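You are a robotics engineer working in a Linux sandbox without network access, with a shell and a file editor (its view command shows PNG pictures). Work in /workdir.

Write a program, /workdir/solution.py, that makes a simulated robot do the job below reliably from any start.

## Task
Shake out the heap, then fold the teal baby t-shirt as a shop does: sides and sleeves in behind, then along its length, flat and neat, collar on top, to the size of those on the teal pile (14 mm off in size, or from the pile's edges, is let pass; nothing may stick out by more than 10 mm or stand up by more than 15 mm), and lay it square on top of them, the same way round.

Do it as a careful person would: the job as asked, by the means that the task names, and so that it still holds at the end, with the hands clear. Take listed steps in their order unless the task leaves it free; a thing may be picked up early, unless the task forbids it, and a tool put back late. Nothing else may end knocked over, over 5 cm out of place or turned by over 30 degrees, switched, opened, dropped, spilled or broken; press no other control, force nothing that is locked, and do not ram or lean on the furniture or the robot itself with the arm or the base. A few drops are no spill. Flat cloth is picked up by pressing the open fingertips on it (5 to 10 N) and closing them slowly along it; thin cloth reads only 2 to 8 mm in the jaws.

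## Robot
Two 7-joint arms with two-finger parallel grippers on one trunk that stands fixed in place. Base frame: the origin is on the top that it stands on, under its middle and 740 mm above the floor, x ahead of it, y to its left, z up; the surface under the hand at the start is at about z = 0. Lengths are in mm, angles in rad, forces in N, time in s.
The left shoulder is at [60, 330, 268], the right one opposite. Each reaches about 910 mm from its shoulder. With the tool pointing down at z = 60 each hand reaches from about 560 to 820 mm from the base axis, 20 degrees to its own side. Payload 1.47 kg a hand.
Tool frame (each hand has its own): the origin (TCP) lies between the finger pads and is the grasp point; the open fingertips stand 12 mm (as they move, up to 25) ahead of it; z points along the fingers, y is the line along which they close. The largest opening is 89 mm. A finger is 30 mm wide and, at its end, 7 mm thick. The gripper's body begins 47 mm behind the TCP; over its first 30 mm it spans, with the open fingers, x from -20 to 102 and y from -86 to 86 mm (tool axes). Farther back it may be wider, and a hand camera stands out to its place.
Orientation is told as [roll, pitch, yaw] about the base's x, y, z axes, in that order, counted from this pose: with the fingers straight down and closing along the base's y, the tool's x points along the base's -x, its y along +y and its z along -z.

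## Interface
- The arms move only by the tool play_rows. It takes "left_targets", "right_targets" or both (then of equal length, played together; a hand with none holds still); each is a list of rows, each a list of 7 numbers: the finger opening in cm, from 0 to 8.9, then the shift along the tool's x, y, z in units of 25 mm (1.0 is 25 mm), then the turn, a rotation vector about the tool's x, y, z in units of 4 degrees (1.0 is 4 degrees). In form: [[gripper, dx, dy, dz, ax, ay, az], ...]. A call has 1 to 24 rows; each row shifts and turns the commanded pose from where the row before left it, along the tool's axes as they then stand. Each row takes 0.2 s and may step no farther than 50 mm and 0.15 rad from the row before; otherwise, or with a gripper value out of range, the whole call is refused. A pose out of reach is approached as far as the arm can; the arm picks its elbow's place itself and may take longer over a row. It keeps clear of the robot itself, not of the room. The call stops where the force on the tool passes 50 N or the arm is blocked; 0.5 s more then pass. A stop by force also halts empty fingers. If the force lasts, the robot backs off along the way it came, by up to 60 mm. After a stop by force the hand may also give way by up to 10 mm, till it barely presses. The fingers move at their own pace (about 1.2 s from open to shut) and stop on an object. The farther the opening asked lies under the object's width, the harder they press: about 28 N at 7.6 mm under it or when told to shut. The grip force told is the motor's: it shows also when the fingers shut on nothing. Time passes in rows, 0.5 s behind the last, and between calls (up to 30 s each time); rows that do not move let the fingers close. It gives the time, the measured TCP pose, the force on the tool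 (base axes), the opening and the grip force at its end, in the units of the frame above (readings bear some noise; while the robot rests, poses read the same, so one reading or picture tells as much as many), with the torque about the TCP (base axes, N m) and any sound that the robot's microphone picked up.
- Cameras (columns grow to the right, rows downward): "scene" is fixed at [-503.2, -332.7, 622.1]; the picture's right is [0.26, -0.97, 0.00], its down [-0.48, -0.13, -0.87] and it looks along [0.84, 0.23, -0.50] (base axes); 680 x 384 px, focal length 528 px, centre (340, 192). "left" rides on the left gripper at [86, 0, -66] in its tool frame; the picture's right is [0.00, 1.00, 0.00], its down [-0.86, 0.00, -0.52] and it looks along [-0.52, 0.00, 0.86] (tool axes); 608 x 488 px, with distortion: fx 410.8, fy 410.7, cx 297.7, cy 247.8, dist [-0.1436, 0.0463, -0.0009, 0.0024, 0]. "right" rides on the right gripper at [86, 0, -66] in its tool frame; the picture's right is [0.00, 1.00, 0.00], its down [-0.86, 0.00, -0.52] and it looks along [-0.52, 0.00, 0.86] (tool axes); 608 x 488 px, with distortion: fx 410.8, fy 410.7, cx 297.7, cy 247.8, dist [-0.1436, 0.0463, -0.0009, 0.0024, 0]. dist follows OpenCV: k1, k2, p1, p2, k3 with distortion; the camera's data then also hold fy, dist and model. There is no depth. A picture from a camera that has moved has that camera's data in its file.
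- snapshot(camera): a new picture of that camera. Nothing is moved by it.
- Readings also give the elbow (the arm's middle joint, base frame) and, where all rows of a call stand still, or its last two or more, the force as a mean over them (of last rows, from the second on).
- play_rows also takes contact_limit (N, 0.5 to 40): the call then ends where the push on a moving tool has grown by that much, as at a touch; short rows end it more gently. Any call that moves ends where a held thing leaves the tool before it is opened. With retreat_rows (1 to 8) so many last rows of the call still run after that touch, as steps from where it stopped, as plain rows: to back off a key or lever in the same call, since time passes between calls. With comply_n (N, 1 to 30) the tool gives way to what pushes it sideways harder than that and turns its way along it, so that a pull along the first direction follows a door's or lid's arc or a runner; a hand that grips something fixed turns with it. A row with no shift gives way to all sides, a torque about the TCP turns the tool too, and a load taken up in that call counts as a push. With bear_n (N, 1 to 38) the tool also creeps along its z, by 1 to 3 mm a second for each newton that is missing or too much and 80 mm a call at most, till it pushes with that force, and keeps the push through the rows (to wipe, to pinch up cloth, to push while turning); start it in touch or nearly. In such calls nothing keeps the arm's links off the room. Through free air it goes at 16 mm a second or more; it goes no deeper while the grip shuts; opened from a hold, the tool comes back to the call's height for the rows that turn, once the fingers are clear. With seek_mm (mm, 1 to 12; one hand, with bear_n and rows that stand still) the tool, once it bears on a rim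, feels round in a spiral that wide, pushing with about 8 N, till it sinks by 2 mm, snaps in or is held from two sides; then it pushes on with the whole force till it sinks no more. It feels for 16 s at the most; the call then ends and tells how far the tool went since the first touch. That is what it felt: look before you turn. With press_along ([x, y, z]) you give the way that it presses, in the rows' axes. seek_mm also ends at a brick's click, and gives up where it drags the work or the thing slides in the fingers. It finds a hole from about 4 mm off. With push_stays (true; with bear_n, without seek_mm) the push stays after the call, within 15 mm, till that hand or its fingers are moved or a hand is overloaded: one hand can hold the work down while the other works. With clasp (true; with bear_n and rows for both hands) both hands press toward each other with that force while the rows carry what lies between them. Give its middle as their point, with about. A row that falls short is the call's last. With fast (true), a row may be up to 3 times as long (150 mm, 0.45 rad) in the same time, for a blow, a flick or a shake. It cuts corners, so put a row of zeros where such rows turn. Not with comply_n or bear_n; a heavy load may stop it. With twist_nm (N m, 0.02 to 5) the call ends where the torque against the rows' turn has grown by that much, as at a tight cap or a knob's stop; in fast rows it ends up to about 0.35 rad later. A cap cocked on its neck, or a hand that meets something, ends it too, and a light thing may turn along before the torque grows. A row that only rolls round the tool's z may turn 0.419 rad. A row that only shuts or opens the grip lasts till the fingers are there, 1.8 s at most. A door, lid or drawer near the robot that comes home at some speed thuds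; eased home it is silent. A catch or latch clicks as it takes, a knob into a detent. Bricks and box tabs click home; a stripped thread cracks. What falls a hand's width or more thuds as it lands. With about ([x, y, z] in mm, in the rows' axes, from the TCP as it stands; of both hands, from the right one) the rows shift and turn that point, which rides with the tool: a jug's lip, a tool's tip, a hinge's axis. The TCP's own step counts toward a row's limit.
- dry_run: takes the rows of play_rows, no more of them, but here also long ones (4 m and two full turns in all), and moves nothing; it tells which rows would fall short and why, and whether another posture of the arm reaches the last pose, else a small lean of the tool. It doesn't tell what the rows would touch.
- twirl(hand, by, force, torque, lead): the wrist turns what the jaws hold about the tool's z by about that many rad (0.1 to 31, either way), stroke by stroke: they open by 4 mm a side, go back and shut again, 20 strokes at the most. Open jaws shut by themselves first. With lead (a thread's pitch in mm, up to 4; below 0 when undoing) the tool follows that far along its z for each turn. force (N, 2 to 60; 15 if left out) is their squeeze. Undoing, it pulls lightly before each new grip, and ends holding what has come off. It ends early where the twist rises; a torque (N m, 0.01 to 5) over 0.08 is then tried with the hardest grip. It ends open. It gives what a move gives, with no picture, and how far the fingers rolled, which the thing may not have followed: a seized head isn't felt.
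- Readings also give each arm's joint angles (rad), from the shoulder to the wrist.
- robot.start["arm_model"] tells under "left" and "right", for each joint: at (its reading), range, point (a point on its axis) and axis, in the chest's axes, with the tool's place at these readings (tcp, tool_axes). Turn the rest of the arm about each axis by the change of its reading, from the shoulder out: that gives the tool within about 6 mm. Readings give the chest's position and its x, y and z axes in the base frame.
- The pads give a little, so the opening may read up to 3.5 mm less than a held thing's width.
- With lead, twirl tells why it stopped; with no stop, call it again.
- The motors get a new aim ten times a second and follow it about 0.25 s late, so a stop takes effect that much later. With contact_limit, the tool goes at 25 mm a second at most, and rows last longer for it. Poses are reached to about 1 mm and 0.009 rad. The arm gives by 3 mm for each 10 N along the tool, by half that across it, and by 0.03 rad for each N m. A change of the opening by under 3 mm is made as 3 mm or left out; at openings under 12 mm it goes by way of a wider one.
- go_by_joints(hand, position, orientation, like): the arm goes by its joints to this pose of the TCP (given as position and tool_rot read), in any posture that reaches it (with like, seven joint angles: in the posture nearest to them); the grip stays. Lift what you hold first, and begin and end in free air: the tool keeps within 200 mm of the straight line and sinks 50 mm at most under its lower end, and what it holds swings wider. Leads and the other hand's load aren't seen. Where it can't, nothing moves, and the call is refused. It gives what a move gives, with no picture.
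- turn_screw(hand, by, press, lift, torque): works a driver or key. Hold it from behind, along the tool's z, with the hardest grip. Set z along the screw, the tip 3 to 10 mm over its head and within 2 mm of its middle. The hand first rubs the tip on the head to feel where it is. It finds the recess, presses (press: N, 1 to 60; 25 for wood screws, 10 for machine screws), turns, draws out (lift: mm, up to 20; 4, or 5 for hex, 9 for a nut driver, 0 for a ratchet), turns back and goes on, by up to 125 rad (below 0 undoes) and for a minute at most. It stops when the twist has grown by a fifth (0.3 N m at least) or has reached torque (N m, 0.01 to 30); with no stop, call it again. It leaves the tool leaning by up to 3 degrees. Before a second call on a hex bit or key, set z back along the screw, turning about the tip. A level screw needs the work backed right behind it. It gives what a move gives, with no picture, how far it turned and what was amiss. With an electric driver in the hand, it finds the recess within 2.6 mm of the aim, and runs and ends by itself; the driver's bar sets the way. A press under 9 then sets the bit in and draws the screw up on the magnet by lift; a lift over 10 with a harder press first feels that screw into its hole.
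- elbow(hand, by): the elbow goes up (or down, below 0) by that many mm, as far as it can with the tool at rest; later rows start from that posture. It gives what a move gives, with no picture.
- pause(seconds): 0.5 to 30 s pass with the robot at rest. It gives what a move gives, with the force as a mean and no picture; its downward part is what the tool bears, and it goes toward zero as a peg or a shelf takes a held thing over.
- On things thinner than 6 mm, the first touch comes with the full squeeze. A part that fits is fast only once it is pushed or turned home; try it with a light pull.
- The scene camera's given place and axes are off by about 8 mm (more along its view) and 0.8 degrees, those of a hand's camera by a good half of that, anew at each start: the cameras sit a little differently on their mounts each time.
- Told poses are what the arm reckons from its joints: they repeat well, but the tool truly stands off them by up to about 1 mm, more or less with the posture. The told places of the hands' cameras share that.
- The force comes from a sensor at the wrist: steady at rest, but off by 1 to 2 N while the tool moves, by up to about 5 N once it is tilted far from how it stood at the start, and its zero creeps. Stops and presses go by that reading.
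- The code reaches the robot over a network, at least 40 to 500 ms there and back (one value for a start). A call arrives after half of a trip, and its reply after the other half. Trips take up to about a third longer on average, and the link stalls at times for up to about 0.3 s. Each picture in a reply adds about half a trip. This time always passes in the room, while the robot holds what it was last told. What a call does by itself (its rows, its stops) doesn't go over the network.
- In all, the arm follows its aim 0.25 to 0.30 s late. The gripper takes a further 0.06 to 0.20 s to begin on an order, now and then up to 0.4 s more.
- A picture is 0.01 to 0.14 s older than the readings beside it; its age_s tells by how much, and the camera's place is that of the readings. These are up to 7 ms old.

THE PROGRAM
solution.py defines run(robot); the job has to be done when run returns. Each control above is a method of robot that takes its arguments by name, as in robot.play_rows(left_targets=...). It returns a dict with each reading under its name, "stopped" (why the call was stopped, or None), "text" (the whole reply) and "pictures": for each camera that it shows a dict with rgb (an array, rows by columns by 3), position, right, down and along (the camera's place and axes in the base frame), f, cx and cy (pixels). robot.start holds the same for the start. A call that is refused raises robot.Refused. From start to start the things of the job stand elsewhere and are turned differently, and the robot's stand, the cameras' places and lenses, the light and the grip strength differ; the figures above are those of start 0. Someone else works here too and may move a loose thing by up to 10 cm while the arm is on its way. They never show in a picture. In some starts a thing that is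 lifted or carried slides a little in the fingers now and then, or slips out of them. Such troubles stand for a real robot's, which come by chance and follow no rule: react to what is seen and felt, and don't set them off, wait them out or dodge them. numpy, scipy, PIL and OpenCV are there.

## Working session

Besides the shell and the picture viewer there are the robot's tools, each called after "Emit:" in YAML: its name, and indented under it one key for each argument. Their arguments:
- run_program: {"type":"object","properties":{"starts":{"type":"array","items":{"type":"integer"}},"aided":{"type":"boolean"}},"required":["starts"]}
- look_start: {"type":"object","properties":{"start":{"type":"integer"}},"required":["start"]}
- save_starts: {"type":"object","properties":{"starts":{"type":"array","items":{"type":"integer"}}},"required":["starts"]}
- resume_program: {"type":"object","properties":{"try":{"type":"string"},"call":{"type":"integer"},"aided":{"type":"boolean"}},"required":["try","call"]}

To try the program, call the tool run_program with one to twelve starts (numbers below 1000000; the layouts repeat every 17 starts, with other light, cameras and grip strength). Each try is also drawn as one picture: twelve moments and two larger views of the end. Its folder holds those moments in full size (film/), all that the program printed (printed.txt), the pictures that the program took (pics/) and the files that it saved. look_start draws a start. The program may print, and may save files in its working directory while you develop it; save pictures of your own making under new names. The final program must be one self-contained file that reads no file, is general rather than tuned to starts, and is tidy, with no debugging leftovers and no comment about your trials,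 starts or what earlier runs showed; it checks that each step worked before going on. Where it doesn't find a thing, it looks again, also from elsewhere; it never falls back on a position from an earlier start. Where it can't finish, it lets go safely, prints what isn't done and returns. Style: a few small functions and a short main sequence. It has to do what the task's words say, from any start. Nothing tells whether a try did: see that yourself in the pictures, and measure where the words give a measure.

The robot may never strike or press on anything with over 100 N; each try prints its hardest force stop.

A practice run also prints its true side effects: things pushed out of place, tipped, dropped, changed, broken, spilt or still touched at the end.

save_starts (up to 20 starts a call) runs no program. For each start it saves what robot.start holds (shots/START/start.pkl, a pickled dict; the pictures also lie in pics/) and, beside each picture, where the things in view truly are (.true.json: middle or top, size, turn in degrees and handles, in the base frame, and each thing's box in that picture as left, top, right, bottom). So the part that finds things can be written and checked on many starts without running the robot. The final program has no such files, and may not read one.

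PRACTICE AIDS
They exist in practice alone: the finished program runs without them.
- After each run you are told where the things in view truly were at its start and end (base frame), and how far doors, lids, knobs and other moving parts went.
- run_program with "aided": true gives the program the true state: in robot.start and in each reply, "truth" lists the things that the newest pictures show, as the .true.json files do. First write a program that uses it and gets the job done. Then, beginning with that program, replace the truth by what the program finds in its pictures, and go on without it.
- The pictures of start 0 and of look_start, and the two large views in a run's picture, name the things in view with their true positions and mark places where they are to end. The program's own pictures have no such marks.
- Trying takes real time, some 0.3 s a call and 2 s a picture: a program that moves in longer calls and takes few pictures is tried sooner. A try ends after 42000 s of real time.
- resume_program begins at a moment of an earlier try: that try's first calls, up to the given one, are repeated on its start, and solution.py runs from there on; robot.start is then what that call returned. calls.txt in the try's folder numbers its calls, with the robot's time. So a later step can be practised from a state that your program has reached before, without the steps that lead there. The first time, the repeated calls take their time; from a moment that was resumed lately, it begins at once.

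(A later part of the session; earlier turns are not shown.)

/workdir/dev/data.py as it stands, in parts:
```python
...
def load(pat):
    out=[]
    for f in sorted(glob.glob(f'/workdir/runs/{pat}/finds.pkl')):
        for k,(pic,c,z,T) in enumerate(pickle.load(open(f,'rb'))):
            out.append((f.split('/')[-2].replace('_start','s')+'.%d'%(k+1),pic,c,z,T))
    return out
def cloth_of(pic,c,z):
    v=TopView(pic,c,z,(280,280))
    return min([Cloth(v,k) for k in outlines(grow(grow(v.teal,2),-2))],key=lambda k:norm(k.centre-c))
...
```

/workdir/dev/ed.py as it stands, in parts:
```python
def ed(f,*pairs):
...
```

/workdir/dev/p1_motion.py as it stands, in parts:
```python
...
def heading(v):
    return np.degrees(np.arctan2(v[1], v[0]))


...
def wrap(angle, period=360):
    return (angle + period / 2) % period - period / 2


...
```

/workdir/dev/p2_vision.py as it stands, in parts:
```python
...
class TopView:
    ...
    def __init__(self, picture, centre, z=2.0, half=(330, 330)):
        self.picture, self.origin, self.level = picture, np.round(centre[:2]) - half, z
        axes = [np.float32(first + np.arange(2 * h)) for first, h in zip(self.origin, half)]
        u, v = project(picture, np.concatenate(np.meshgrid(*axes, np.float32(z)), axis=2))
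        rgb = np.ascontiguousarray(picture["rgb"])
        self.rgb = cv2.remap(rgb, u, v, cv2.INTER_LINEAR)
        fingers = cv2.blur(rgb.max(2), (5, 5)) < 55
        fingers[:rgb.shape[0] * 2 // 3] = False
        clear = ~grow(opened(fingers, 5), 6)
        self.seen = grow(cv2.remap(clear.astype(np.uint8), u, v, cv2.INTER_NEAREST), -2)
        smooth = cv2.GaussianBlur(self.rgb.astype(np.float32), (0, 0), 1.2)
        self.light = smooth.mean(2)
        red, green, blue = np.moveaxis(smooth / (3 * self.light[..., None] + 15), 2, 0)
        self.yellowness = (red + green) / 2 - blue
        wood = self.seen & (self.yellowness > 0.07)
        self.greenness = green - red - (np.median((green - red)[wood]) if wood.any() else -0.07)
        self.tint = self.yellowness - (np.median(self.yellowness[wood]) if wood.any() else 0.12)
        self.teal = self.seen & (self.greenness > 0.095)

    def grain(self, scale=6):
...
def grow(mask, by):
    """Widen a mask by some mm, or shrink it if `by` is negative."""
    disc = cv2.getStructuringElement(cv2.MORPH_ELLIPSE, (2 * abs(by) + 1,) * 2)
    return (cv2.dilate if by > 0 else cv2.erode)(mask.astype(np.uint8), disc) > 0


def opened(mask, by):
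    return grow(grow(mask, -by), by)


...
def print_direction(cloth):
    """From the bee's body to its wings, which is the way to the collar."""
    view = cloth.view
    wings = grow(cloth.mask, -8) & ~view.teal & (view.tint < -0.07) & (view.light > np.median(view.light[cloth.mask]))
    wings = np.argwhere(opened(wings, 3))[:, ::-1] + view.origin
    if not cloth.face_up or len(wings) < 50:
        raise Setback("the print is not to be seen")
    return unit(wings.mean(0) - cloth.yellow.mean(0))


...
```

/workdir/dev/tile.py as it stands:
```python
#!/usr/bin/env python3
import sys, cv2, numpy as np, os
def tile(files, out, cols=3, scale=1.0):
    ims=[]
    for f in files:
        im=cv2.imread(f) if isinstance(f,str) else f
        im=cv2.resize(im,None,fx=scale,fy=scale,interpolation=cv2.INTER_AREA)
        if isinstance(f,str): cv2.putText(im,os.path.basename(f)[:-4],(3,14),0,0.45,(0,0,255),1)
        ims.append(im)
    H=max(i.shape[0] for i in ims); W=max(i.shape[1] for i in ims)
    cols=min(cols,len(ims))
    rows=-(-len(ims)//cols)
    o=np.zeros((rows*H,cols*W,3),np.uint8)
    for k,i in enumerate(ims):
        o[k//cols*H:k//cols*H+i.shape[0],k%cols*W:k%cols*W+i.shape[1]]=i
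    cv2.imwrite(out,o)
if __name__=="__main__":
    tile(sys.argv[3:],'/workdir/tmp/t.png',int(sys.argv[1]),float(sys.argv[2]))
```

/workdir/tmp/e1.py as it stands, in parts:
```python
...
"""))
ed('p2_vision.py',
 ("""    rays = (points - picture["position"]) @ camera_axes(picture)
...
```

```bash
cd /workdir; cat dev/p5_fold.py dev/p6_stack.py dev/p7_main.py; cat dev/x5.py
```

```text
# ---------------------------------------------------------------- folding

def fold_track(start, end, opening, last_z, arch=0.8, z=0.5, lean=0):
    """A grip whose inner finger stands on `start`, and the arc that takes it over to `end`."""
    way, radius = unit(end - start), norm(end - start) / 2
    track = nip(start, way, opening, lean, z)
    for angle in np.linspace(0, np.pi, 9)[1:]:
        height = arch * radius * np.sin(angle) + last_z * min(1, 2 * angle / np.pi)
        track.append(pose(start + way * radius * (1 - np.cos(angle)), height, track[0][3]))
    return track


def fold_over(cell, plan, way, least=1.1):
    cell.pinch(plan, least)
    cell.carry(plan)
    cell.release(plan, 26 * way)


def slide(cell, start, goal, height, force=8, overshoot=0):
    """Press on the folded shirt with open fingers, and shift and turn it from one frame to another."""
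    turn = wrap(heading(goal.along) - heading(start.along))
    turn += overshoot * np.sign(turn)
    plan = cell.assign(*[[np.linspace(pose(start.origin, height, yaw, OPEN), pose(goal.origin, height, yaw + turn, OPEN), 7)]
                         for yaw in heading(start.along) + np.array([90, 135, 45, 0] if abs(turn) > 1 else [0, 90])])
    if not plan:
        raise Setback("there is no room to slide the shirt")
    for hand, track in plan.items():
        cell.press(hand, track[0], force)
        cell.move({hand: cell.at[hand] + track[1:] - track[0]}, step=25)
        cell.move({hand: moved(cell.at[hand], dz=90)})


def fold_side(cell, cloth, frame, side, line):
    """Turn one side and its sleeve over; `line` gives the fold's distance from the middle along the shirt."""
    local = frame.local(cloth.outline) * [1, side]
    sleeve = local[local[:, 1] > local[:, 1].max() - 12].mean(0)

    def track(along, edge, slack, last_z):
        start, end = edge - 22, 2 * line(along) - (edge - 22) + slack
        return fold_track(frame.place([along, side * start]), frame.place([along, side * end]), 28, last_z)

    arm = track(sleeve[0] - 5, sleeve[1], 8, 10)
    seams = [track(along, np.max(side * np.array(edges(cloth, frame, along))), 0, 7) for along in (22, 40, 58)]
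    plan = cell.assign(*[(arm, seam) for seam in seams])
    if not plan:
        raise Setback("there is no room to fold a side in")
    fold_over(cell, plan, -side * frame.side)


def find_strip(cell, along):
    """The shirt with its sides folded in, the axes at its hem, and its length."""
    cloth = cell.find_shirt(z=6)
    middle, size = box(cloth, along)
    frame = Frame(middle.place([-size[0] / 2, 0]), middle.along)
    log("strip", size.round(), frame.origin.round(), [np.round(edges(cloth, frame, at)).astype(int).tolist() for at in range(10, 310, 40)])
    return cloth, frame, size[0]


def fold_sides(cell, cloth, frame, width, side):
    """Fold in the given side, and then the other. The first will trail on the way to the pile and slacken
    at the hem, so it is taken in a little more there."""
    taper = np.poly1d([5 / 240, -5])
    fold_side(cell, cloth, frame, side, taper + width / 2)
    cloth = cell.find_shirt(z=4)
    frame, _ = fit_pattern(cloth, frame, folded=side)
    stations = np.arange(20, 290, 30)
    first = np.poly1d(np.polyfit(stations, [np.max(side * np.array(edges(cloth, frame, at))) for at in stations], 1))
    log("edges", [np.round(edges(cloth, frame, at)).astype(int).tolist() for at in range(10, 310, 40)])
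    fold_side(cell, cloth, frame, -side, lambda along: np.clip(width + taper(along) - first(along), width / 2 - 8, width / 2 + 8))
    return find_strip(cell, frame.along)


def find_packet(cell):
    cloth = cell.find_shirt(z=12, height=330)
    return cloth, *box(cloth, print_direction(cloth))


def half_fold_plan(cell, cloth, frame, length, need):
    """Bring the shoulders over onto the hem. They go up first, which draws the hem in by about 45 mm."""
    tracks = []
    for side in (64, -64):
        inset = np.clip(length / 2 + 162 - far_end(cloth, frame, side, 24), 0, 12)
        held, end = length / 2 + 127 - inset, 97 + inset
        way = [(held - 4, 45), (held - 5, 90), (held - 6, 125), (0.73 * held + 0.27 * end, 120),
               (0.43 * held + 0.57 * end, 103), (end + 36, 62), (end, 20)]
        grasp = nip(frame.place([held, side]), -frame.along, 36)
        tracks.append(grasp + [pose(frame.place([along, side]), z, grasp[0][3]) for along, z in way])
    return cell.assign(tracks, need=need)


def find_hem(cell, frame):
    """The middle of the hem in a frame, seen past the raised shoulders."""
    view = TopView(cell.picture("left"), frame.place([45, 0]), 6, (110, 110))
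    local = frame.local(np.argwhere(opened(view.teal, 3))[:, ::-1] + view.origin)
    if len(local) < 500:
        raise Setback("the hem is not to be seen")
    hem = np.percentile(local[:, 0], 3)
    return np.array([hem, np.percentile(local[local[:, 0] < hem + 30, 1], [2, 98]).mean()])


def fold_in_half(cell, cloth, frame, length):
    plan = half_fold_plan(cell, cloth, frame, length, 1)
    if not plan:
        grasp = Frame(frame.place([90, 0]), frame.along)
        slide(cell, grasp, Frame(grasp.origin - (frame.origin[0] - cell.spot[0] + 194) * frame.along, frame.along), 36)
        cloth, frame, length = find_strip(cell, frame.along)
        plan = half_fold_plan(cell, cloth, frame, length, -8)
    if not plan:
        raise Setback("there is no room to fold the shirt in half")
    cell.pinch(plan, 3.0)
    cell.carry(plan, last=-2)
    hem = find_hem(cell, frame)
    log("hem at", hem.round(), frame.place(hem).round())
    shift = frame.place(np.clip(hem - [45, 0], -15, 15)) - frame.origin
    cell.carry({hand: [moved(p, shift) for p in track] for hand, track in plan.items()}, first=-2)
    cell.release(plan, -26 * frame.along)
    cell.shirt_at = frame.place(hem + [length / 4, 0])


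def turn_round(cell):
    """Turn the folded shirt on the table until its collar points away from the robot."""
    stage = Frame(cell.spot - [15, 20], [1, 0])
    for _ in range(3):
        cloth, packet, size = find_packet(cell)
        log("packet", packet.origin.round(), round(heading(packet.along)), size.round())
        if abs(heading(packet.along)) < 18:
            return cloth, packet, size
        slide(cell, packet, stage, 42, overshoot=10)
        cell.shirt_at = stage.origin
    raise Setback("the folded shirt would not turn")


def collar_lies_flat(cloth, packet):
    """A collar that stands up, or has flopped onto the chest, casts deep shadows."""
    bee = Frame(cloth.yellow.mean(0), packet.along)
    collar, chest = (patch(cloth.view, bee, along, 65, cloth.view.light) for along in ((72, 115), (40, 60)))
    log("collar", round(np.percentile(collar, 3) / np.median(chest), 2))
    return np.percentile(collar, 3) > 0.69 * np.median(chest)


def sweep_collar(cell, cloth, packet, height):
    """Stroke the collar outward with the open fingertips."""
    bee, yaw = Frame(cloth.yellow.mean(0), packet.along), heading(packet.along)
    track = [pose(bee.place([along, 0]), z, yaw, 70) for along, z in ((35, 30), (45, height), (150, height), (165, 90))]
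    for hand, track in (cell.assign([track]) or {}).items():
        cell.travel({hand: moved(track[0], dz=60)})
        cell.move({hand: track}, step=12)


def finished_packet(cell, wanted):
    """The folded shirt, turned round. It must have the size wanted, and its collar must lie flat and level with the hem."""
    for attempt in range(4):
        cloth, packet, size = turn_round(cell)
        hem_shows = size[0] / 2 - packet.local(cloth.yellow.mean(0))[0] - PRINT_TO_COLLAR
        log("staged", (size - wanted).round(), "bee", (hem_shows + PRINT_TO_COLLAR).round())
        if collar_lies_flat(cloth, packet) and hem_shows < 13:
            if np.abs(size - wanted + [0, 3]).max() > 12.5:
                raise Setback("the folded shirt is not of the pile's size")
            return cloth, packet, size
        if attempt < 3:
            log("SWEEP")
            sweep_collar(cell, cloth, packet, (17 if hem_shows > 8 else 21) - 2.5 * attempt)
    raise Setback("the collar does not lie flat and level with the hem")


# ---------------------------------------------------------------- stacking

def find_pile(cell):
    """The axes and the size of the pile's top shirt."""
    if cell.pile_top is None:
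        cell.pile_at = cell.find(cell.pile_at, 30, 380).centre
        cell.pile_top = np.percentile(cell.relief(cell.pile_at, 20).within(Frame(cell.pile_at, [1, 0]), 120)[:, 2], 90)
    cloth = cell.find(cell.pile_at, cell.pile_top - 20, 330)
    cell.pile_at = cloth.centre
    return box(cloth, print_direction(cloth))


def nearest_base(at):
    return min(BASE.values(), key=lambda base: norm(at - base))


def leading_side(cell, pile):
    """The side of the pile that faces away from the work spot."""
    return np.sign(pile.side @ (pile.origin - cell.spot))


def drag_plan(cell, packet, width, pile, top):
    """Take the packet by one side, draw it round the arm's base and up onto the pile. Its other side never
    leaves the ground, which keeps the folds shut."""
    side, held = leading_side(cell, pile), width / 2 - 34
    base = nearest_base(pile.origin)
    # Leaning away from the arm's base as well keeps the wrist from straightening out.
    away = 6 * np.sign(packet.along @ (packet.origin - base)) * packet.along
    track = [p + [0, 0, 1, 0, *away, 0] for p in nip(packet.place([0, side * held]), -side * packet.side, 44, 14)]
    yaw, turn, way = track[0][3], wrap(heading(pile.along) - heading(packet.along)), side * pile.side
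    ramp = [(-116, 87, 12), (-71, 90, 14), (-41, 90, 20), (-10, 59, 28), (16, 14, 35)]
    lag = np.interp(heading(pile.along), (0, 25), (2.5, 0))
    ramp = [pose(pile.origin + (held + along) * way, top + z, yaw + turn - lag, 0, lean * way) for along, z, lean in ramp]
    start = packet.place([0, side * (held + 20)])
    asides = np.outer(np.arange(-72, 73, 4), across(unit(ramp[0][:2] - start)))
    for share in np.linspace(0, 0.875, 8):
        options = start + share * (ramp[0][:2] - start) + asides * (share > 0)
        turned = turn * np.clip(2 * share - 0.8, 0, 1)
        lean = 12 * side * direction(heading(packet.side) + turned)
        gap = np.minimum(norm(options - base) - 174, norm(options + 4.7 * lean - base) - 178)
        room = np.minimum(sample(cell.room, options - cell.map_origin), 105) + 3 * np.minimum(gap, 0)
        height = np.interp(share, (0, 0.45), (35, 115))
        track.append(pose(options[np.argmax(room - 0.2 * norm(asides))], height, yaw + turned, 0, lean))
    return cell.assign([track + ramp])


def lay_on_pile(cell, packet, width, pile, top):
    plan = drag_plan(cell, packet, width, pile, top)
    if not plan:
        raise Setback("the pile is out of reach")
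    cell.pinch(plan, 5.5)
    truth_now(cell, "drag0")
    cell.carry(plan, last=-4, step=25)
    truth_now(cell, "drag1")
    cell.carry(plan, first=-4, step=22)
    truth_now(cell, "drag2")
    way = leading_side(cell, pile) * pile.side
    cell.move({hand: [moved(cell.at[hand], out * way, dz, 26) for out, dz in ((0, 0), (6, 0), (26, 2), (46, 8), (60, 100))] for hand in plan})


def over_pile(cell, at, z, yaw, opening):
    """A pose above the pile, leaned as far as the arm needs so near its base."""
    out = at - nearest_base(at)
    return pose(at, cell.pile_top + z, yaw, opening, np.clip((215 - norm(out)) / 4, 0, 22) * unit(out))


def pat_flat(cell, pile, size):
    """Press down what stands up on the shirt. Gives by how much its highest point then stands over the rest."""
    for attempt in range(7):
        relief = cell.relief(pile.origin, cell.pile_top)
        points = relief.within(pile, size - 12) - [0, 0, cell.pile_top]
        peak = points[points[:, 2] >= np.percentile(points[:, 2], 99)]
        *at, height = peak[norm(peak[:, :2] - np.median(peak[:, :2], axis=0)).argmin()]
        excess = height - min(np.median(points[:, 2]), 22)
        log("RELIEF", np.percentile(points[:, 2], [10, 50, 90, 99.5]).round(), pile.local(at).round(), "true", TRUTH.get("top_z", 0) - 40)
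        draw_relief(relief, cell.pile_top)
        if attempt == 6 or excess < 8:
            return excess
        for hand, track in (cell.assign([[over_pile(cell, at, 45, heading(pile.along), 20)]], need=3) or {}).items():
            cell.press(hand, track[0], 10)
            cell.move({hand: moved(cell.at[hand], dz=90)})


def tuck_in(cell, outline, pile, size):
    """With shut fingers, push in the part of the shirt that overhangs the pile most; it springs back a little."""
    beyond = np.abs(outline) - size / 2
    worst, axis = np.unravel_index(beyond.argmax(), beyond.shape)
    at = outline[(beyond[:, axis] > beyond.max() - 4) & (norm(outline - outline[worst]) < 30)].mean(0)
    at[axis] = np.sign(at[axis]) * size[axis] / 2
    out = np.sign(at[axis]) * (pile.along, pile.side)[axis]
    edge = over_pile(cell, pile.place(at), 6, heading(out) + 90, 0)
    track = [moved(edge, by * out, dz + norm(edge[4:6]) / 4) for by, dz in ((36, 50), (36, 0), (-6, 0), (20, 3), (20, 80))]
    log("TUCK", at.round(), edge[4:6].round())
    for hand, track in (cell.assign([track]) or {}).items():
        cell.travel({hand: moved(track[0], dz=40)})
        cell.move({hand: track}, step=9)


def neaten(cell, face, pile, size):
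    """Flatten and square the shirt on the pile, and check that its outline and its face are where the pile's are."""
    for attempt in range(4):
        stands_up = pat_flat(cell, pile, size)
        cloth = cell.find(pile.origin, cell.pile_top + 11, 400)
        outline = pile.local(cloth.outline)
        overhang = np.array([outline.max(0), -outline.min(0)]) - size / 2
        now, likeness = recognise(face, TopView(cloth.view.picture, pile.origin, cell.pile_top + 22), pile)
        shift, turn = np.abs(pile.local(now.origin)).max(), wrap(heading(now.along) - heading(pile.along))
        log("ON PILE", pile.local(now.origin).round(), round(turn), round(likeness, 2), "beyond", overhang.ravel().round())
        judge(cell, cloth)
        if attempt == 3 or not 7 < overhang.max() < 25:
            break
        tuck_in(cell, outline, pile, size)
    if stands_up > 12:
        raise Setback("the shirt does not lie flat on the pile")
    if overhang.max() > 9.5 or overhang.sum(0).max() > 13.5 or likeness < 0.55 or shift > 12 or abs(turn) > 5.5:
        raise Setback("the shirt does not lie square on the pile")


def undo_folds(cell):
    """Hang the shirt from the middle of its top layer, on the pile or on the table, and lay it out."""
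    at, floor = cell.shirt_at, 0
    if norm(at - cell.pile_at) < 130:
        points = cell.relief(cell.pile_at, cell.pile_top).within(Frame(cell.pile_at, [1, 0]), 150)
        raised = points[points[:, 2] > cell.pile_top + 8, :2]
        at, floor = (raised.mean(0), cell.pile_top) if len(raised) > 1000 else (at, 0)
    if not floor:
        cloth = cell.find_shirt(z=10)
        at = cloth.view.origin + np.unravel_index(depth_map(cloth.mask).argmin(), cloth.mask.shape)[::-1]
    plan = one_hand_plan(cell, grip(at, 90, 44, np.array([8, 0]), floor + 4))
    if not plan:
        raise Setback("there is no room to lift the shirt")
    lift_and_lay(cell, plan)


def stack(cell):
    pile, size = find_pile(cell)
    cloth, packet, packet_size = finished_packet(cell, size)
    face = patch(TopView(cloth.view.picture, packet.origin, 22), packet, (-65, 65), 65)
    lay_on_pile(cell, packet, packet_size[1], pile, cell.pile_top)
    neaten(cell, face, pile, size)


# ---------------------------------------------------------------- the job

def fold_and_stack(cell):
    survey(cell)
    log("survey", cell.shirt_at, cell.pile_at, cell.spot)
    save_cell(cell)
    if cell.pile_top is not None:
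        log("UNDO")
        undo_folds(cell)
    pile, size = find_pile(cell)
    log("pile", pile.origin.round(), round(heading(pile.along)), size.round(), cell.pile_top)
    cloth, frame = spread_face_down(cell)
    log("FLAT")
    check_time(cell, 200)
    strip = fold_sides(cell, cloth, frame, size[1] - SETTLING, leading_side(cell, pile))
    fold_in_half(cell, *strip)
    stack(cell)
    log("DONE")


def run(robot):
    cell = Cell(robot)
    for _ in range(ROUNDS):
        try:
            fold_and_stack(cell)
            print("The shirt lies folded on the pile.")
            break
        except (Setback, ValueError, IndexError) as trouble:  # The last two: a picture lacks what was looked for.
            print(f"This attempt is given up: {trouble}.")
            log("ROUND SETBACK", repr(trouble), traceback.format_exc() * (not isinstance(trouble, Setback)))
            cell.let_go()
        check_time(cell)
    else:
        print("Not done: the shirt does not lie folded and square on the pile.")
    with suppress(Setback):
        cell.travel({})
V = dict()
def check_time(c): pass
PILES = {}
import re, glob
def resumed(robot):
    for s in (336, 339, 327, 335, 324):
        text = open("/workdir/runs/037_start%d/log.txt" % s).read()
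        got = re.search(r"T drag2.*?got(\[.*?\])", text, re.S)[1]
        if norm(np.array(eval(got)) - robot.start["right_position"]) < 3:
            cell = Cell(robot)
            cell.__dict__.update(pickle.load(open("/workdir/runs/037_start%d/cell.pkl" % s, "rb")))
            cell.room = cell.room.astype(float)
            m = re.search(r"^pile \[(.*?)\] (\S+) \[(.*?)\] (\S+)", text, re.M)
            cell.pile_top = float(m[4])
            return cell, Frame(np.array(m[1].split(), float), direction(float(m[2]))), np.array(m[3].split(), float)
def overhang(cell, pile, size):
    cloth = cell.find(pile.origin, cell.pile_top + 10, 400)
    local = pile.local(cloth.outline)
    log("ON PILE beyond", (np.r_[local.max(0), -local.min(0)] - np.tile(size / 2, 2)).round())
    judge(cell, cloth)
    return local
def tuck_in(cell, local, pile, size, depth):
    beyond = np.abs(local) - size / 2
    i, axis = np.unravel_index(beyond.argmax(), beyond.shape)
    at = local[(beyond[:, axis] > beyond.max() - 4) & (norm(local - local[i]) < 30)].mean(0)
    at[axis] = np.sign(at[axis]) * size[axis] / 2
    out, at = np.sign(at[axis]) * (pile.along, pile.side)[axis], pile.place(at)
    away = at - min(BASE.values(), key=lambda base: norm(at - base))
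    lean = np.clip((215 - norm(away)) / 4, 0, 22) * unit(away)
    track = [pose(at + d * out, cell.pile_top + z + 0.25 * norm(lean), heading(out) + 90, 0, lean) for d, z in ((36, 50), (36, 2.5), (7 - depth, 2.5), (20, 5), (20, 80))]
    log("TUCK", pile.local(at).round(), axis, lean.round())
    for hand, track in (cell.assign([track], need=-60) or {}).items():
        cell.travel({hand: moved(track[0], dz=40)})
        cell.move({hand: track}, step=9)
def run(robot):
    cell, pile, size = resumed(robot)
    for phase in range(2):
        for k in range(4):
            local = overhang(cell, pile, size)
            if (np.abs(local) - size / 2).max() < 5 or k == 3: break
            tuck_in(cell, local, pile, size, 14)
        if phase == 0: pat_flat(cell, pile, size)
    points = cell.relief(pile.origin, cell.pile_top).within(pile, size - 12)
    log("RELIEF", np.percentile(points[:, 2] - cell.pile_top, [10, 50, 90, 99.5]).round(), "true", TRUTH.get("top_z", 0) - 40)
```

```bash
cd /workdir; cat dev/t_wing.py; cat dev/data.py; cat dev/ed.py; ls runs | tail -30; cat dev/callat.sh dev/sum.sh; free -g; nproc
```

```text
exec(open('/workdir/dev/data.py').read())
for f in sorted(glob.glob('/workdir/runs/04[2]_*/finds.pkl')+glob.glob('/workdir/runs/03[67]_*/finds.pkl')):
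    out=[]
    F=pickle.load(open(f,'rb'))
    for k,(pic,c,z,T) in enumerate(F):
        if z==12 and len(out)<1 or (k==3):
            try: cl=cloth_of(pic,c,z if z<30 else 20)
            except Exception: continue
            v=cl.view; m=opened(grow(cl.mask,-8)&(v.light>1.2*np.median(v.light[cl.mask]))&~v.teal&(v.tint<-0.03),3)
            y=cl.mask&(v.tint>0.045)
            out.append('wing n%d tint %.3f yel %.3f g %.3f L %.2f| y n%d %.2f wood %s'%(m.sum(),np.median(v.tint[m]) if m.any() else 9,np.median(v.yellowness[m]) if m.any() else 9,np.median(v.greenness[m]) if m.any() else 9,np.median(v.light[m])/np.median(v.light[cl.mask]) if m.any() else 0,y.sum(),np.median(v.tint[y]) if y.any() else 0,np.median(v.rgb[v.seen&(v.yellowness>0.07)],axis=0).astype(int)))
    print(f[14:26],*out[-1:])
    del F
import pickle,sys,time,glob,os
exec(''.join(open(f).read() for f in sorted(glob.glob('/workdir/dev/p[1-8]_*.py'))))
sys.path.insert(0,'/workdir/dev')
from tile import tile
np.set_printoptions(precision=2,suppress=True,linewidth=200)
def load(pat):
    out=[]
    for f in sorted(glob.glob(f'/workdir/runs/{pat}/finds.pkl')):
        for k,(pic,c,z,T) in enumerate(pickle.load(open(f,'rb'))):
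            out.append((f.split('/')[-2].replace('_start','s')+'.%d'%(k+1),pic,c,z,T))
    return out
def cloth_of(pic,c,z):
    v=TopView(pic,c,z,(280,280))
    return min([Cloth(v,k) for k in outlines(grow(grow(v.teal,2),-2))],key=lambda k:norm(k.centre-c))
def show(im):
    return np.ascontiguousarray(im.transpose(1,0,2)[::-1,::-1])
def ed(f,*pairs):
    s=open('/workdir/dev/'+f).read()
    for a,b in pairs:
        if isinstance(a,tuple):
            i=s.index(a[0]); j=s.index(a[1],i) if a[1] else len(s); s=s[:i]+b+s[j:]
        else:
            assert s.count(a)==1,(f,s.count(a),a)
            s=s.replace(a,b)
    open('/workdir/dev/'+f,'w').write(s)
036_start321
036_start322
037_start323
037_start324
037_start325
037_start326
037_start327
037_start329
037_start331
037_start332
037_start333
037_start335
037_start336
037_start339
038_start332
039_start336
040_start336
041_start327
042_start341
042_start343
042_start344
042_start345
042_start347
042_start349
042_start350
042_start351
042_start353
042_start354
042_start355
042_start356
#!/bin/bash
# callat.sh TRY tag : call number of the first move after the log tag
t=$(grep -A3 "^$2" runs/$1/log.txt | grep -m1 -o "mv t=[0-9.]*" | cut -d= -f2); awk -v t=$t '$2>=t-0.06 {print; exit}' runs/$1/calls.txt
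#!/bin/bash
# sum.sh RUN : course of each start
cd /workdir; for d in $(ls -d runs/$1_start* | sort -t t -k3 -n); do echo "== ${d#*start}"; awk '/^  mv t=/{split($2,a,"=");t=a[2]} /^(WAY|FLAT|UNDO|SWEEP|DONE|TUCK)/{printf "%s; ", $0} /SETBACK|REFUSED/{printf "[%s t=%s]\n", substr($0,1,110), t} /^strip/{s=substr($0,1,17)} /^hem at/{printf "\n   %s %s ", s, substr($0,1,18)} /^(staged|collar)/{printf "%s ", $0} /^ON PILE/{printf "\n   %s ", $0} /^RELIEF/{printf "%s ", $NF}' $d/log.txt; echo; done
               total        used        free      shared  buff/cache   available
Mem:               3           0           3           0           0           3
Swap:              0           0           0
2
```

```bash
cd /workdir; grep -n -B12 -A3 "ROUND SETBACK" runs/042_start350/log.txt | cut -c1-220 | head -60; ls runs/042_start350 | head -80
```

```text
151-  mv t=327.1 real=1273 l cmd[137, 52, 415, 272, 0, 0, 24] got[137, 52, 440] yaw-89 w24.4 F[0, 0, 0] r cmd[147, -76, 245, 92, 0, 0, 24] got[147, -76, 270] yaw92 w23.9 F[0, 0, 0] 
152-  mv swing left [260, 460, 415, 180, 0, 0, 89] dt4.7 J[-0.6, -0.7, -0.0, 2.0, 0.0, 1.8, -0.6] 
153-  mv swing right [136, -533, 245, 180, -20, 0, 89] dt5.7 J[-1.5, -1.0, -0.1, 2.7, 0.3, 1.5, -1.6] 
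154-  mv t=338.7 real=1283 l cmd[260, 460, 328, 180, 0, 0, 89] got[260, 460, 340] yaw180 w78.8 F[0, 0, 0] r cmd[136, -533, 227, 180, -20, 0, 89] got[132, -533, 239] yaw180 w75.2 F[0, 0, 0] 
155-   truth [[121, -29, 16], [122, 2, 16], [195, -51, 16], [204, -5, 10]] [160, -5, 30] 0.25 top 52.0 corners [[108, 55, 2], [117, -79, 2], [276, -75, 16], [261, 67, 8]]
156-find 11 [ 181. -533.] 26421 whole up hem None misfit 54.0
157-  mv t=342.2 real=1286 l cmd[260, 460, 328, 180, 0, 0, 89] got[260, 460, 340] yaw180 w88.8 F[0, 0, 0] r cmd[136, -533, 245, 180, -20, 0, 89] got[132, -533, 257] yaw180 w88.8 F[1, 0, 0] 
158-  mv swing right [260, -460, 328, 180, 0, 0, 89] dt2.4 J[-0.6, -0.8, -0.0, 2.4, -0.0, 1.6, -0.6] 
159-  mv swing left [152, 17, 245, 150, -17, 10, 89] dt3.3 J[1.5, -0.7, -0.0, 2.6, -0.4, 1.0, 1.1] 
160-  mv t=349.0 real=1292 l cmd[152, 17, 227, 150, -17, 10, 89] got[149, 18, 239] yaw150 w88.8 F[0, 0, 0] r cmd[260, -460, 328, 180, 0, 0, 89] got[260, -460, 341] yaw180 w88.8 F[0, 0, 0] 
161-   truth [[121, -29, 16], [122, 2, 16], [195, -51, 16], [204, -5, 10]] [160, -5, 30] 0.25 top 52.0 corners [[108, 55, 2], [117, -79, 2], [276, -75, 16], [261, 67, 8]]
162-find 12 [194. -12.] 23325 whole up hem None misfit 58.9
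163:ROUND SETBACK Setback('the print is not to be seen') 
164-  mv t=352.5 real=1296 l cmd[152, 17, 227, 150, -17, 10, 89] got[149, 18, 239] yaw150 w88.8 F[0, 0, 0] 
165-  mv t=354.2 real=1297 r cmd[260, -460, 328, 180, 0, 0, 89] got[260, -460, 341] yaw180 w88.8 F[0, 0, 0] 
166-  mv t=355.6 real=1299 l cmd[152, 17, 245, 150, -17, 10, 89] got[149, 19, 256] yaw150 w88.8 F[0, 0, 0] r cmd[260, -460, 328, 180, 0, 0, 89] got[260, -460, 341] yaw180 w88.8 F[0, 0, 0] 
--
340-  mv t=742.0 real=2738 l cmd[144, 71, 415, 268, 0, 0, 24] got[144, 70, 440] yaw-92 w23.9 F[0, 0, 0] r cmd[140, -57, 245, 88, 0, 0, 24] got[140, -57, 270] yaw88 w23.5 F[0, 0, 0] 
341-  mv swing left [260, 460, 415, 180, 0, 0, 89] dt4.6 J[-0.6, -0.7, -0.0, 2.0, -0.0, 1.8, -0.6] 
342-  mv swing right [136, -533, 245, 180, -20, 0, 89] dt5.9 J[-1.5, -1.0, -0.1, 2.7, 0.3, 1.5, -1.6] 
343-  mv t=753.7 real=2746 l cmd[260, 460, 328, 180, 0, 0, 89] got[260, 459, 340] yaw-180 w75.2 F[0, 0, 0] r cmd[136, -533, 227, 180, -20, 0, 89] got[132, -533, 238] yaw-180 w79.2 F[0, 0, 0] 
344-   truth [[124, -9, 11], [121, 31, 16], [222, 77, 11], [194, 19, 23]] [169, 15, 33] 0.26 top 41.0 corners [[109, -55, 4], [275, -71, 12], [278, 69, 15], [117, 80, 8]]
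345-find 24 [ 180. -534.] 26481 whole up hem None misfit 54.0
346-  mv t=757.1 real=2749 l cmd[260, 460, 328, 180, 0, 0, 89] got[260, 459, 340] yaw-180 w88.8 F[0, 0, 0] r cmd[136, -533, 245, 180, -20, 0, 89] got[132, -532, 256] yaw-180 w88.8 F[0, 0, 0] 
347-  mv swing right [260, -460, 328, 180, 0, 0, 89] dt2.3 J[-0.6, -0.8, -0.0, 2.4, -0.0, 1.6, -0.6] 
348-  mv swing left [155, 31, 245, 150, -17, 10, 89] dt3.5 J[1.5, -0.8, -0.1, 2.7, -0.4, 1.1, 1.1] 
349-  mv t=763.9 real=2754 l cmd[155, 31, 227, 150, -17, 10, 89] got[151, 34, 239] yaw150 w88.8 F[0, 0, 0] r cmd[260, -460, 328, 180, 0, 0, 89] got[260, -460, 340] yaw-180 w88.8 F[0, 0, 0] 
350-   truth [[124, -9, 11], [121, 31, 16], [222, 77, 11], [194, 19, 23]] [169, 15, 33] 0.26 top 41.0 corners [[109, -55, 4], [275, -71, 12], [278, 69, 15], [117, 80, 8]]
351-find 25 [195.   2.] 22827 whole up hem None misfit 61.8
352:ROUND SETBACK Setback('the print is not to be seen') 
353-  mv t=767.5 real=2757 l cmd[155, 31, 227, 150, -17, 10, 89] got[151, 34, 239] yaw150 w88.8 F[0, 0, 0] 
354-  mv t=769.1 real=2758 r cmd[260, -460, 328, 180, 0, 0, 89] got[260, -460, 340] yaw-180 w88.8 F[0, 0, 0] 
355-  mv t=770.4 real=2759 l cmd[155, 31, 245, 150, -17, 10, 89] got[151, 33, 257] yaw150 w88.8 F[0, 0, 0] r cmd[260, -460, 328, 180, 0, 0, 89] got[260, -460, 340] yaw-180 w88.8 F[-1, 0, 0] 
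calls.txt
cell.pkl
film
film.png
finds.pkl
log.txt
o01_t52.png
o02_t64.png
o03_t72.png
o04_t109.png
o05_t146.png
o06_t180.png
o07_t217.png
o08_t246.png
o09_t277.png
o10_t304.png
o11_t339.png
o12_t349.png
o13_t400.png
o14_t444.png
o15_t453.png
o16_t497.png
o17_t534.png
o18_t571.png
o19_t606.png
o20_t644.png
o21_t674.png
o22_t703.png
o23_t717.png
o24_t754.png
o25_t764.png
o26_t817.png
o27_t863.png
o28_t872.png
o29_t916.png
o30_t952.png
o31_t986.png
o32_t1023.png
o33_t1067.png
o34_t1103.png
pics
printed.txt
solution.py
```

```bash
cd /workdir; cat > dev/t_w2.py <<'EOF'
exec(open('/workdir/dev/data.py').read())
F=pickle.load(open('/workdir/runs/042_start350/finds.pkl','rb'))
ims=[]
for k,(pic,c,z,T) in enumerate(F):
    if z==12 or k==0:
        cl=cloth_of(pic,c,z); v=cl.view
        cc=np.round(cl.centre-v.origin).astype(int); s=(slice(cc[1]-110,cc[1]+110),slice(cc[0]-110,cc[0]+110))
        med=np.median(v.light[cl.mask])
        m=opened(grow(cl.mask,-8)&(v.light>1.25*med)&(v.tint<0),3)
        print(k,z,len(cl.yellow),m.sum(),np.median(v.greenness[m]),np.median(v.tint[m]),np.median(v.light[m])/med,np.median(v.rgb[m],axis=0),np.median(v.rgb[cl.mask],axis=0), 'teal g',np.median(v.greenness[cl.mask]),np.median(v.tint[cl.mask]),'yel',np.median(v.tint[cl.mask&(v.tint>0.045)]))
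        g=cv2.applyColorMap(np.clip(v.greenness*1000,0,255).astype(np.uint8),cv2.COLORMAP_JET)
        t=cv2.applyColorMap(np.clip(128+v.tint*600,0,255).astype(np.uint8),cv2.COLORMAP_JET)
        ims.append(np.hstack([v.rgb[s][...,::-1],g[s],t[s],np.dstack([m[s]*255]*3).astype(np.uint8)]))
cv2.imwrite('/workdir/tmp/t.png',np.vstack(ims))
EOF
python3 dev/t_w2.py
```

```text
0 30 1766 1310 0.07258201 -0.11739327 1.5688165 [253. 254. 254.] [127. 181. 177.] teal g 0.18781787 -0.17017758 yel 0.12813845
11 12 1873 1165 0.0961386 -0.1341546 1.4750607 [254. 254. 253.] [147. 191. 170.] teal g 0.18079488 -0.1524909 yel 0.104727894
24 12 1815 823 0.09903267 -0.12985104 1.5729264 [254. 254. 247.] [137. 178. 157.] teal g 0.18377425 -0.15552989 yel 0.10178676
```

View /workdir/tmp/t.png

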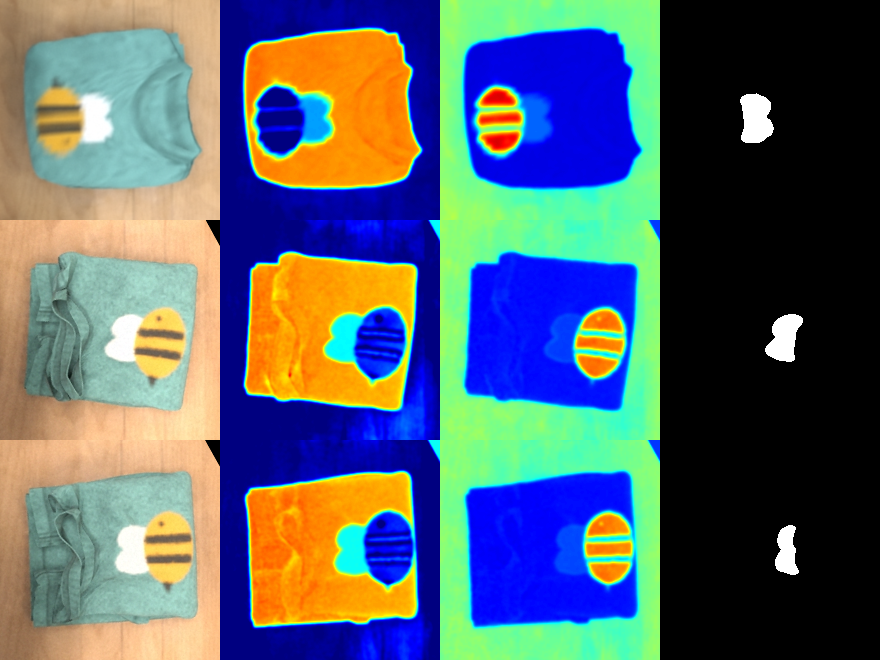

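```bash
cd /workdir; cp -r dev/old/v14 /dev/null 2>&1; mkdir -p dev/old/v15; cp dev/p[1-8]_*.py dev/old/v15/; cat > dev/t_w3.py <<'EOF'
exec(open('/workdir/dev/data.py').read())
def pd2(cloth):
    view=cloth.view
    pale=(view.greenness<np.median(view.greenness[cloth.mask])-0.05)&(view.light>1.1*np.median(view.light[cloth.mask]))
    w=np.argwhere(opened(grow(cloth.mask,-8)&pale&(view.tint<-0.06),3))[:,::-1]+view.origin
    return w
for f in sorted(glob.glob('/workdir/runs/04[2]_*/finds.pkl')+glob.glob('/workdir/runs/03[567]_*/finds.pkl')):
    F=pickle.load(open(f,'rb')); out=[]; gr=[]
    for k,(pic,c,z,T) in enumerate(F):
        if z==12 or k==3:
            try: cl=cloth_of(pic,c,z)
            except Exception: continue
            try: a=heading(print_direction(cl))
            except Setback: a=np.nan
            w=pd2(cl)
            b=heading(w.mean(0)-cl.yellow.mean(0)) if len(w) else np.nan
            out.append('%d:%.0f'%(len(w),wrap(a-b)))
            sm=cl.view.rgb[cl.mask].astype(float); gr.append(np.median((sm[:,1]-sm[:,0])/(sm.sum(1)+15)))
    print(f[14:26],*out,'g-r %.3f..%.3f'%(min(gr or [9]),max(gr or [9])))
    del F
EOF
python3 dev/t_w3.py 2>&1 | grep -v Warn
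```

```text
cp: cannot overwrite non-directory '/dev/null' with directory 'dev/old/v14'
  b=heading(w.mean(0)-cl.yellow.mean(0)) if len(w) else np.nan
  ret = um.true_divide(
035_start108 1012:-1 1079:-0 1093:0 g-r 0.121..0.123
035_start126 0:nan 1337:-0 1261:-0 g-r 0.111..0.112
035_start144 1104:-0 1053:-1 1191:-0 g-r 0.127..0.128
035_start162 0:nan g-r 0.120..0.120
035_start17/ 1071:-0 870:-0 1156:0 g-r 0.114..0.116
035_start180 40:nan 981:-0 1148:0 g-r 0.111..0.113
035_start199 1031:-0 1285:0 1224:0 g-r 0.119..0.120
035_start220 1056:-0 45:nan g-r 0.118..0.121
035_start35/ 1104:-1 1011:-0 864:0 g-r 0.108..0.109
035_start54/ 204:nan 1211:-0 1228:-0 g-r 0.120..0.121
035_start72/ 1117:0 1056:-0 993:-0 g-r 0.123..0.124
036_start306 1054:0 968:0 684:0 g-r 0.108..0.114
036_start309 1136:-1 g-r 0.111..0.111
036_start310 1162:-1 1019:0 1202:-0 969:-0 1176:-0 g-r 0.114..0.115
036_start311 1157:-0 923:-0 1154:-0 g-r 0.115..0.116
036_start313 1125:-0 1264:-0 1221:-0 1315:0 1285:-0 1162:0 1032:0 g-r 0.110..0.112
036_start315 1034:-0 1319:0 1258:-0 g-r 0.127..0.128
036_start317 1447:-0 1184:0 1025:-0 g-r 0.120..0.121
036_start318 1407:-0 1275:0 1237:-0 1270:-0 g-r 0.118..0.121
036_start319 1088:-0 1209:0 1173:0 1255:-0 1196:0 g-r 0.107..0.108
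036_start320 1066:nan 1248:0 1119:0 g-r 0.114..0.114
036_start321 954:-1 982:-0 1047:-1 g-r 0.099..0.101
036_start322 1034:-0 719:-0 637:-1 1020:-0 1047:-0 g-r 0.125..0.127
037_start323 1117:-0 1191:0 1155:0 g-r 0.113..0.113
037_start324 1058:-0 999:0 903:0 1289:0 1323:-0 g-r 0.101..0.103
037_start325 1133:-0 g-r 0.116..0.116
037_start326 1127:-0 876:-0 912:-0 g-r 0.100..0.102
037_start327 1142:-0 1192:-0 1168:-0 g-r 0.115..0.117
037_start329 1096:0 1036:-0 945:-0 g-r 0.111..0.112
037_start331 1199:-0 1066:-0 1171:0 g-r 0.107..0.110
037_start332 1081:-0 734:-0 946:-1 1127:-0 853:-0 986:-0 1016:-0 g-r 0.112..0.115
037_start333 1091:-0 683:-0 769:-0 g-r 0.134..0.135
037_start335 1084:-0 907:-1 835:-1 1032:-0 g-r 0.102..0.105
037_start336 1164:-0 996:-1 1226:-0 1199:-0 1159:0 1270:-0 g-r 0.094..0.096
037_start339 888:nan 938:-0 1008:-0 988:-0 1164:-0 g-r 0.125..0.126
042_start341 1122:-0 1046:0 938:-1 1056:-0 g-r 0.109..0.110
042_start343 945:-0 1321:-0 1294:-0 1322:-0 g-r 0.120..0.121
042_start344 994:-0 1168:0 1173:-0 g-r 0.097..0.098
042_start345 1164:-0 1101:-0 1225:0 g-r 0.112..0.113
042_start347 1139:-0 890:0 777:-0 g-r 0.101..0.102
042_start349 1167:-1 1016:-0 1046:-0 1277:-0 1213:0 g-r 0.110..0.112
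042_start350 727:nan 1187:nan 798:nan g-r 0.085..0.085
042_start351 1017:-0 1292:0 1123:-0 g-r 0.098..0.099
042_start353 1159:0 1089:0 1115:0 1256:0 1273:0 1271:0 912:-1 984:1 1204:-1 1222:-0 1222:-0 g-r 0.111..0.112
042_start354 846:-0 960:-0 1193:-0 1276:-0 1276:-0 g-r 0.089..0.092
042_start355 933:nan 954:-0 855:-1 g-r 0.105..0.106
042_start356 654:nan 1069:-0 1008:-0 1382:0 g-r 0.113..0.113
```

```bash
cd /workdir; export PYTHONPATH=/workdir/dev; python3 - <<'EOF'
from ed import ed
ed('p2_vision.py',
("        self.teal = self.seen & (self.greenness > 0.095)\n","        self.teal = self.seen & (self.greenness > 0.095) & (green > red + 0.015)\n"),
("""    wings = grow(cloth.mask, -8) & ~view.teal & (view.tint < -0.07) & (view.light > np.median(view.light[cloth.mask]))
    wings = np.argwhere(opened(wings, 3))[:, ::-1] + view.origin
""","""    pale = (view.greenness < np.median(view.greenness[cloth.mask]) - 0.05) & (view.light > 1.1 * np.median(view.light[cloth.mask]))
    wings = np.argwhere(opened(grow(cloth.mask, -8) & pale & (view.tint < -0.06), 3))[:, ::-1] + view.origin
"""))
EOF
for s in 350 353 354 356 343; do echo == $s; grep -m1 -A4 "^hem at" runs/042_start$s/log.txt | cut -c1-260;  dev/callat.sh 042_start$s "hem at"; done; sed -n 1,5p runs/042_start350/calls.txt; cat dev/t_half.py
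```

```text
== 350
hem at [50. -2.] [113. -13.]
  mv t=322.6 real=1223 l cmd[163, 53, 20, 272, 0, 0, 0] got[163, 52, 45] yaw-89 w4.4 F[0, -1, 1] r cmd[173, -75, 20, 92, 0, 0, 0] got[173, -75, 45] yaw92 w4.0 F[0, 1, 1] 
  mv t=325.0 real=1263 l cmd[137, 52, 130, 272, 0, 0, 24] got[137, 52, 156] yaw-89 w24.4 F[0, 0, 0] r cmd[147, -76, 130, 92, 0, 0, 24] got[147, -76, 155] yaw92 w23.9 F[0, 0, 0] 
  mv t=327.1 real=1273 l cmd[137, 52, 415, 272, 0, 0, 24] got[137, 52, 440] yaw-89 w24.4 F[0, 0, 0] r cmd[147, -76, 245, 92, 0, 0, 24] got[147, -76, 270] yaw92 w23.9 F[0, 0, 0] 
  mv swing left [260, 460, 415, 180, 0, 0, 89] dt4.7 J[-0.6, -0.7, -0.0, 2.0, 0.0, 1.8, -0.6] 
134 322.6 s play_rows
== 353
hem at [48. -5.] [138.   1.]
  mv t=276.5 real=1148 l cmd[199, 65, 20, 270, 0, 0, 0] got[199, 65, 45] yaw-90 w5.2 F[0, 0, 1] r cmd[202, -63, 20, 90, 0, 0, 0] got[202, -63, 45] yaw90 w4.3 F[0, 0, 1] 
  mv t=279.0 real=1181 l cmd[173, 65, 130, 270, 0, 0, 24] got[173, 65, 155] yaw-90 w24.5 F[0, 0, 0] r cmd[176, -63, 130, 90, 0, 0, 24] got[176, -63, 155] yaw90 w24.5 F[-1, 0, 0] 
  mv t=281.2 real=1188 l cmd[173, 65, 415, 270, 0, 0, 24] got[174, 65, 440] yaw-90 w24.5 F[0, 0, 0] r cmd[176, -63, 245, 90, 0, 0, 24] got[176, -63, 270] yaw90 w24.5 F[0, 0, 0] 
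  mv swing left [260, 460, 415, 180, 0, 0, 89] dt4.4 J[-0.6, -0.7, -0.0, 2.0, -0.0, 1.8, -0.6] 
121 276.5 s play_rows
== 354
hem at [43. -1.] [105.   5.]
  mv t=260.1 real=1050 l cmd[160, 66, 20, 267, 0, 0, 0] got[161, 66, 44] yaw-93 w4.1 F[0, 0, 0] r cmd[164, -62, 20, 87, 0, 0, 0] got[164, -62, 46] yaw87 w3.6 F[0, 0, 1] 
  mv t=262.5 real=1087 l cmd[134, 68, 130, 267, 0, 0, 24] got[135, 68, 156] yaw-93 w24.0 F[0, 0, 0] r cmd[138, -61, 130, 87, 0, 0, 24] got[138, -61, 155] yaw87 w23.5 F[0, 0, 0] 
  mv t=264.4 real=1090 l cmd[134, 68, 415, 267, 0, 0, 24] got[135, 68, 440] yaw-93 w24.0 F[0, 0, 0] r cmd[138, -61, 245, 87, 0, 0, 24] got[138, -61, 270] yaw87 w23.5 F[0, 0, 0] 
  mv swing right [157, -565, 245, 180, -20, 0, 89] dt5.7 J[-1.4, -0.9, -0.1, 2.7, 0.3, 1.3, -1.5] 
121 260.1 s play_rows
== 356
hem at [48. -1.] [109.  26.]
  mv t=258.9 real=1057 l cmd[169, 85, 20, 265, 0, 0, 0] got[169, 85, 45] yaw-95 w4.0 F[1, 0, 0] r cmd[156, -42, 20, 85, 0, 0, 0] got[155, -43, 45] yaw85 w2.8 F[0, 1, 0] 
  mv t=261.4 real=1089 l cmd[143, 87, 130, 265, 0, 0, 24] got[143, 88, 155] yaw-95 w24.4 F[0, 0, 0] r cmd[130, -40, 130, 85, 0, 0, 24] got[130, -40, 155] yaw85 w24.0 F[0, 0, 0] 
  mv t=263.3 real=1095 l cmd[143, 87, 415, 265, 0, 0, 24] got[143, 88, 440] yaw-95 w24.4 F[0, 0, 0] r cmd[130, -40, 245, 85, 0, 0, 24] got[130, -41, 270] yaw85 w24.0 F[0, 0, 0] 
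  mv swing left [260, 460, 415, 180, 0, 0, 89] dt4.5 J[-0.6, -0.7, -0.0, 2.0, 0.0, 1.8, -0.6] 
118 258.9 s play_rows
== 343
hem at [48.  3.] [108.   7.]
  mv t=288.9 real=1143 l cmd[162, 69, 20, 268, 0, 0, 0] got[162, 69, 44] yaw-92 w4.3 F[0, -1, 1] r cmd[158, -59, 20, 88, 0, 0, 0] got[158, -59, 46] yaw88 w2.3 F[0, 1, 1] 
  mv t=291.4 real=1176 l cmd[136, 70, 130, 268, 0, 0, 24] got[136, 70, 156] yaw-92 w24.4 F[0, 1, 0] r cmd[132, -58, 130, 88, 0, 0, 24] got[132, -58, 156] yaw88 w23.5 F[0, 0, 0] 
  mv t=293.5 real=1184 l cmd[136, 70, 415, 268, 0, 0, 24] got[136, 70, 440] yaw-92 w24.4 F[0, 0, 0] r cmd[132, -58, 245, 88, 0, 0, 24] got[132, -59, 270] yaw88 w23.5 F[0, 0, 0] 
  mv swing left [260, 460, 415, 180, 0, 0, 89] dt4.4 J[-0.6, -0.7, -0.0, 2.0, 0.0, 1.8, -0.6] 
133 288.9 s play_rows
1 5.1 s go_by_joints
2 10.1 s go_by_joints
3 10.5 s snapshot
4 11.0 s snapshot
5 15.5 s go_by_joints
exec(open('/workdir/dev/data.py').read())
import re
ims=[]
for d in [d for run in sys.argv[1:] for d in sorted(glob.glob(f'/workdir/runs/{run}_start*'),key=lambda d:int(d.split('start')[1]))]:
    if not os.path.exists(d+'/finds.pkl'): continue
    F=pickle.load(open(d+'/finds.pkl','rb')); L=open(d+'/log.txt').read().split('\n'); k=-1; want=False
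    for i,l in enumerate(L):
        if l.startswith('find'):
            c=np.array(l.split('[')[1].split(']')[0].split(),float)
            k=next(j for j in range(k+1,len(F)) if norm(F[j][1]-c)<1)
            if want and c[1]>-250:
                want=False; S=1.3
                f=Frame(c-[35,0],[-1,0]); v=TopView(F[k][0],c,15,(280,280))
                m=np.c_[-f.side/S,-f.along/S,f.place([70,100])-v.origin]
                im2=cv2.warpAffine(v.rgb[...,::-1].copy(),m,(260,190),flags=cv2.WARP_INVERSE_MAP|cv2.INTER_LINEAR)
                ims.append(np.vstack([im,im2]))
        if l.startswith('  assign') and '{' in l: plan=eval(l.split(' ',5)[5]); i0=i
        if l.startswith('hem at'):
            pic,c,z,T=F[k]; ws=[]; want=True
            for m in L[i0:i]:
                g=[x for x in re.findall(r'([lr]) cmd\[[^\]]*, (\d+)\] got\[[^\]]*\] yaw\S+ w([\d.]+) F\[-?\d+, -?\d+, (-?\d+)',m) if x[1]=='0']
                if g: ws.append(' '.join(f'{x[0]}{x[2]}' for x in g))
            S=1.3; f=Frame(np.array(T['neck'][:2])-[40,0],[1,0]); v=TopView(pic,c,8,(280,280))
            m=np.c_[-f.side/S,-f.along/S,f.place([65,100])-v.origin]
            g=np.clip(128+v.grain(10)*500,0,255).astype(np.uint8)
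            im=cv2.cvtColor(cv2.warpAffine(g,m,(260,150),flags=cv2.WARP_INVERSE_MAP|cv2.INTER_LINEAR),cv2.COLOR_GRAY2BGR)
            px=lambda p: np.round(([65,100]-f.local(np.array(p)))[...,::-1]*S).astype(np.int32)
            for h,(x,y,zz,yaw) in plan.items():
                for a,b in ((17,24),(-17,-24)):
                    cv2.polylines(im,[px(Frame([x,y],direction(yaw)).place([[-15,a],[15,a],[15,b],[-15,b]]))],True,(0,0,255),1)
            cv2.putText(im,d.split('/')[-1].replace('start',''),(3,12),0,0.45,(255,0,0),1)
            cv2.putText(im,'|'.join(ws),(3,145),0,0.42,(255,0,0),1)
tile(ims,'/workdir/tmp/t.png',7,1)
```

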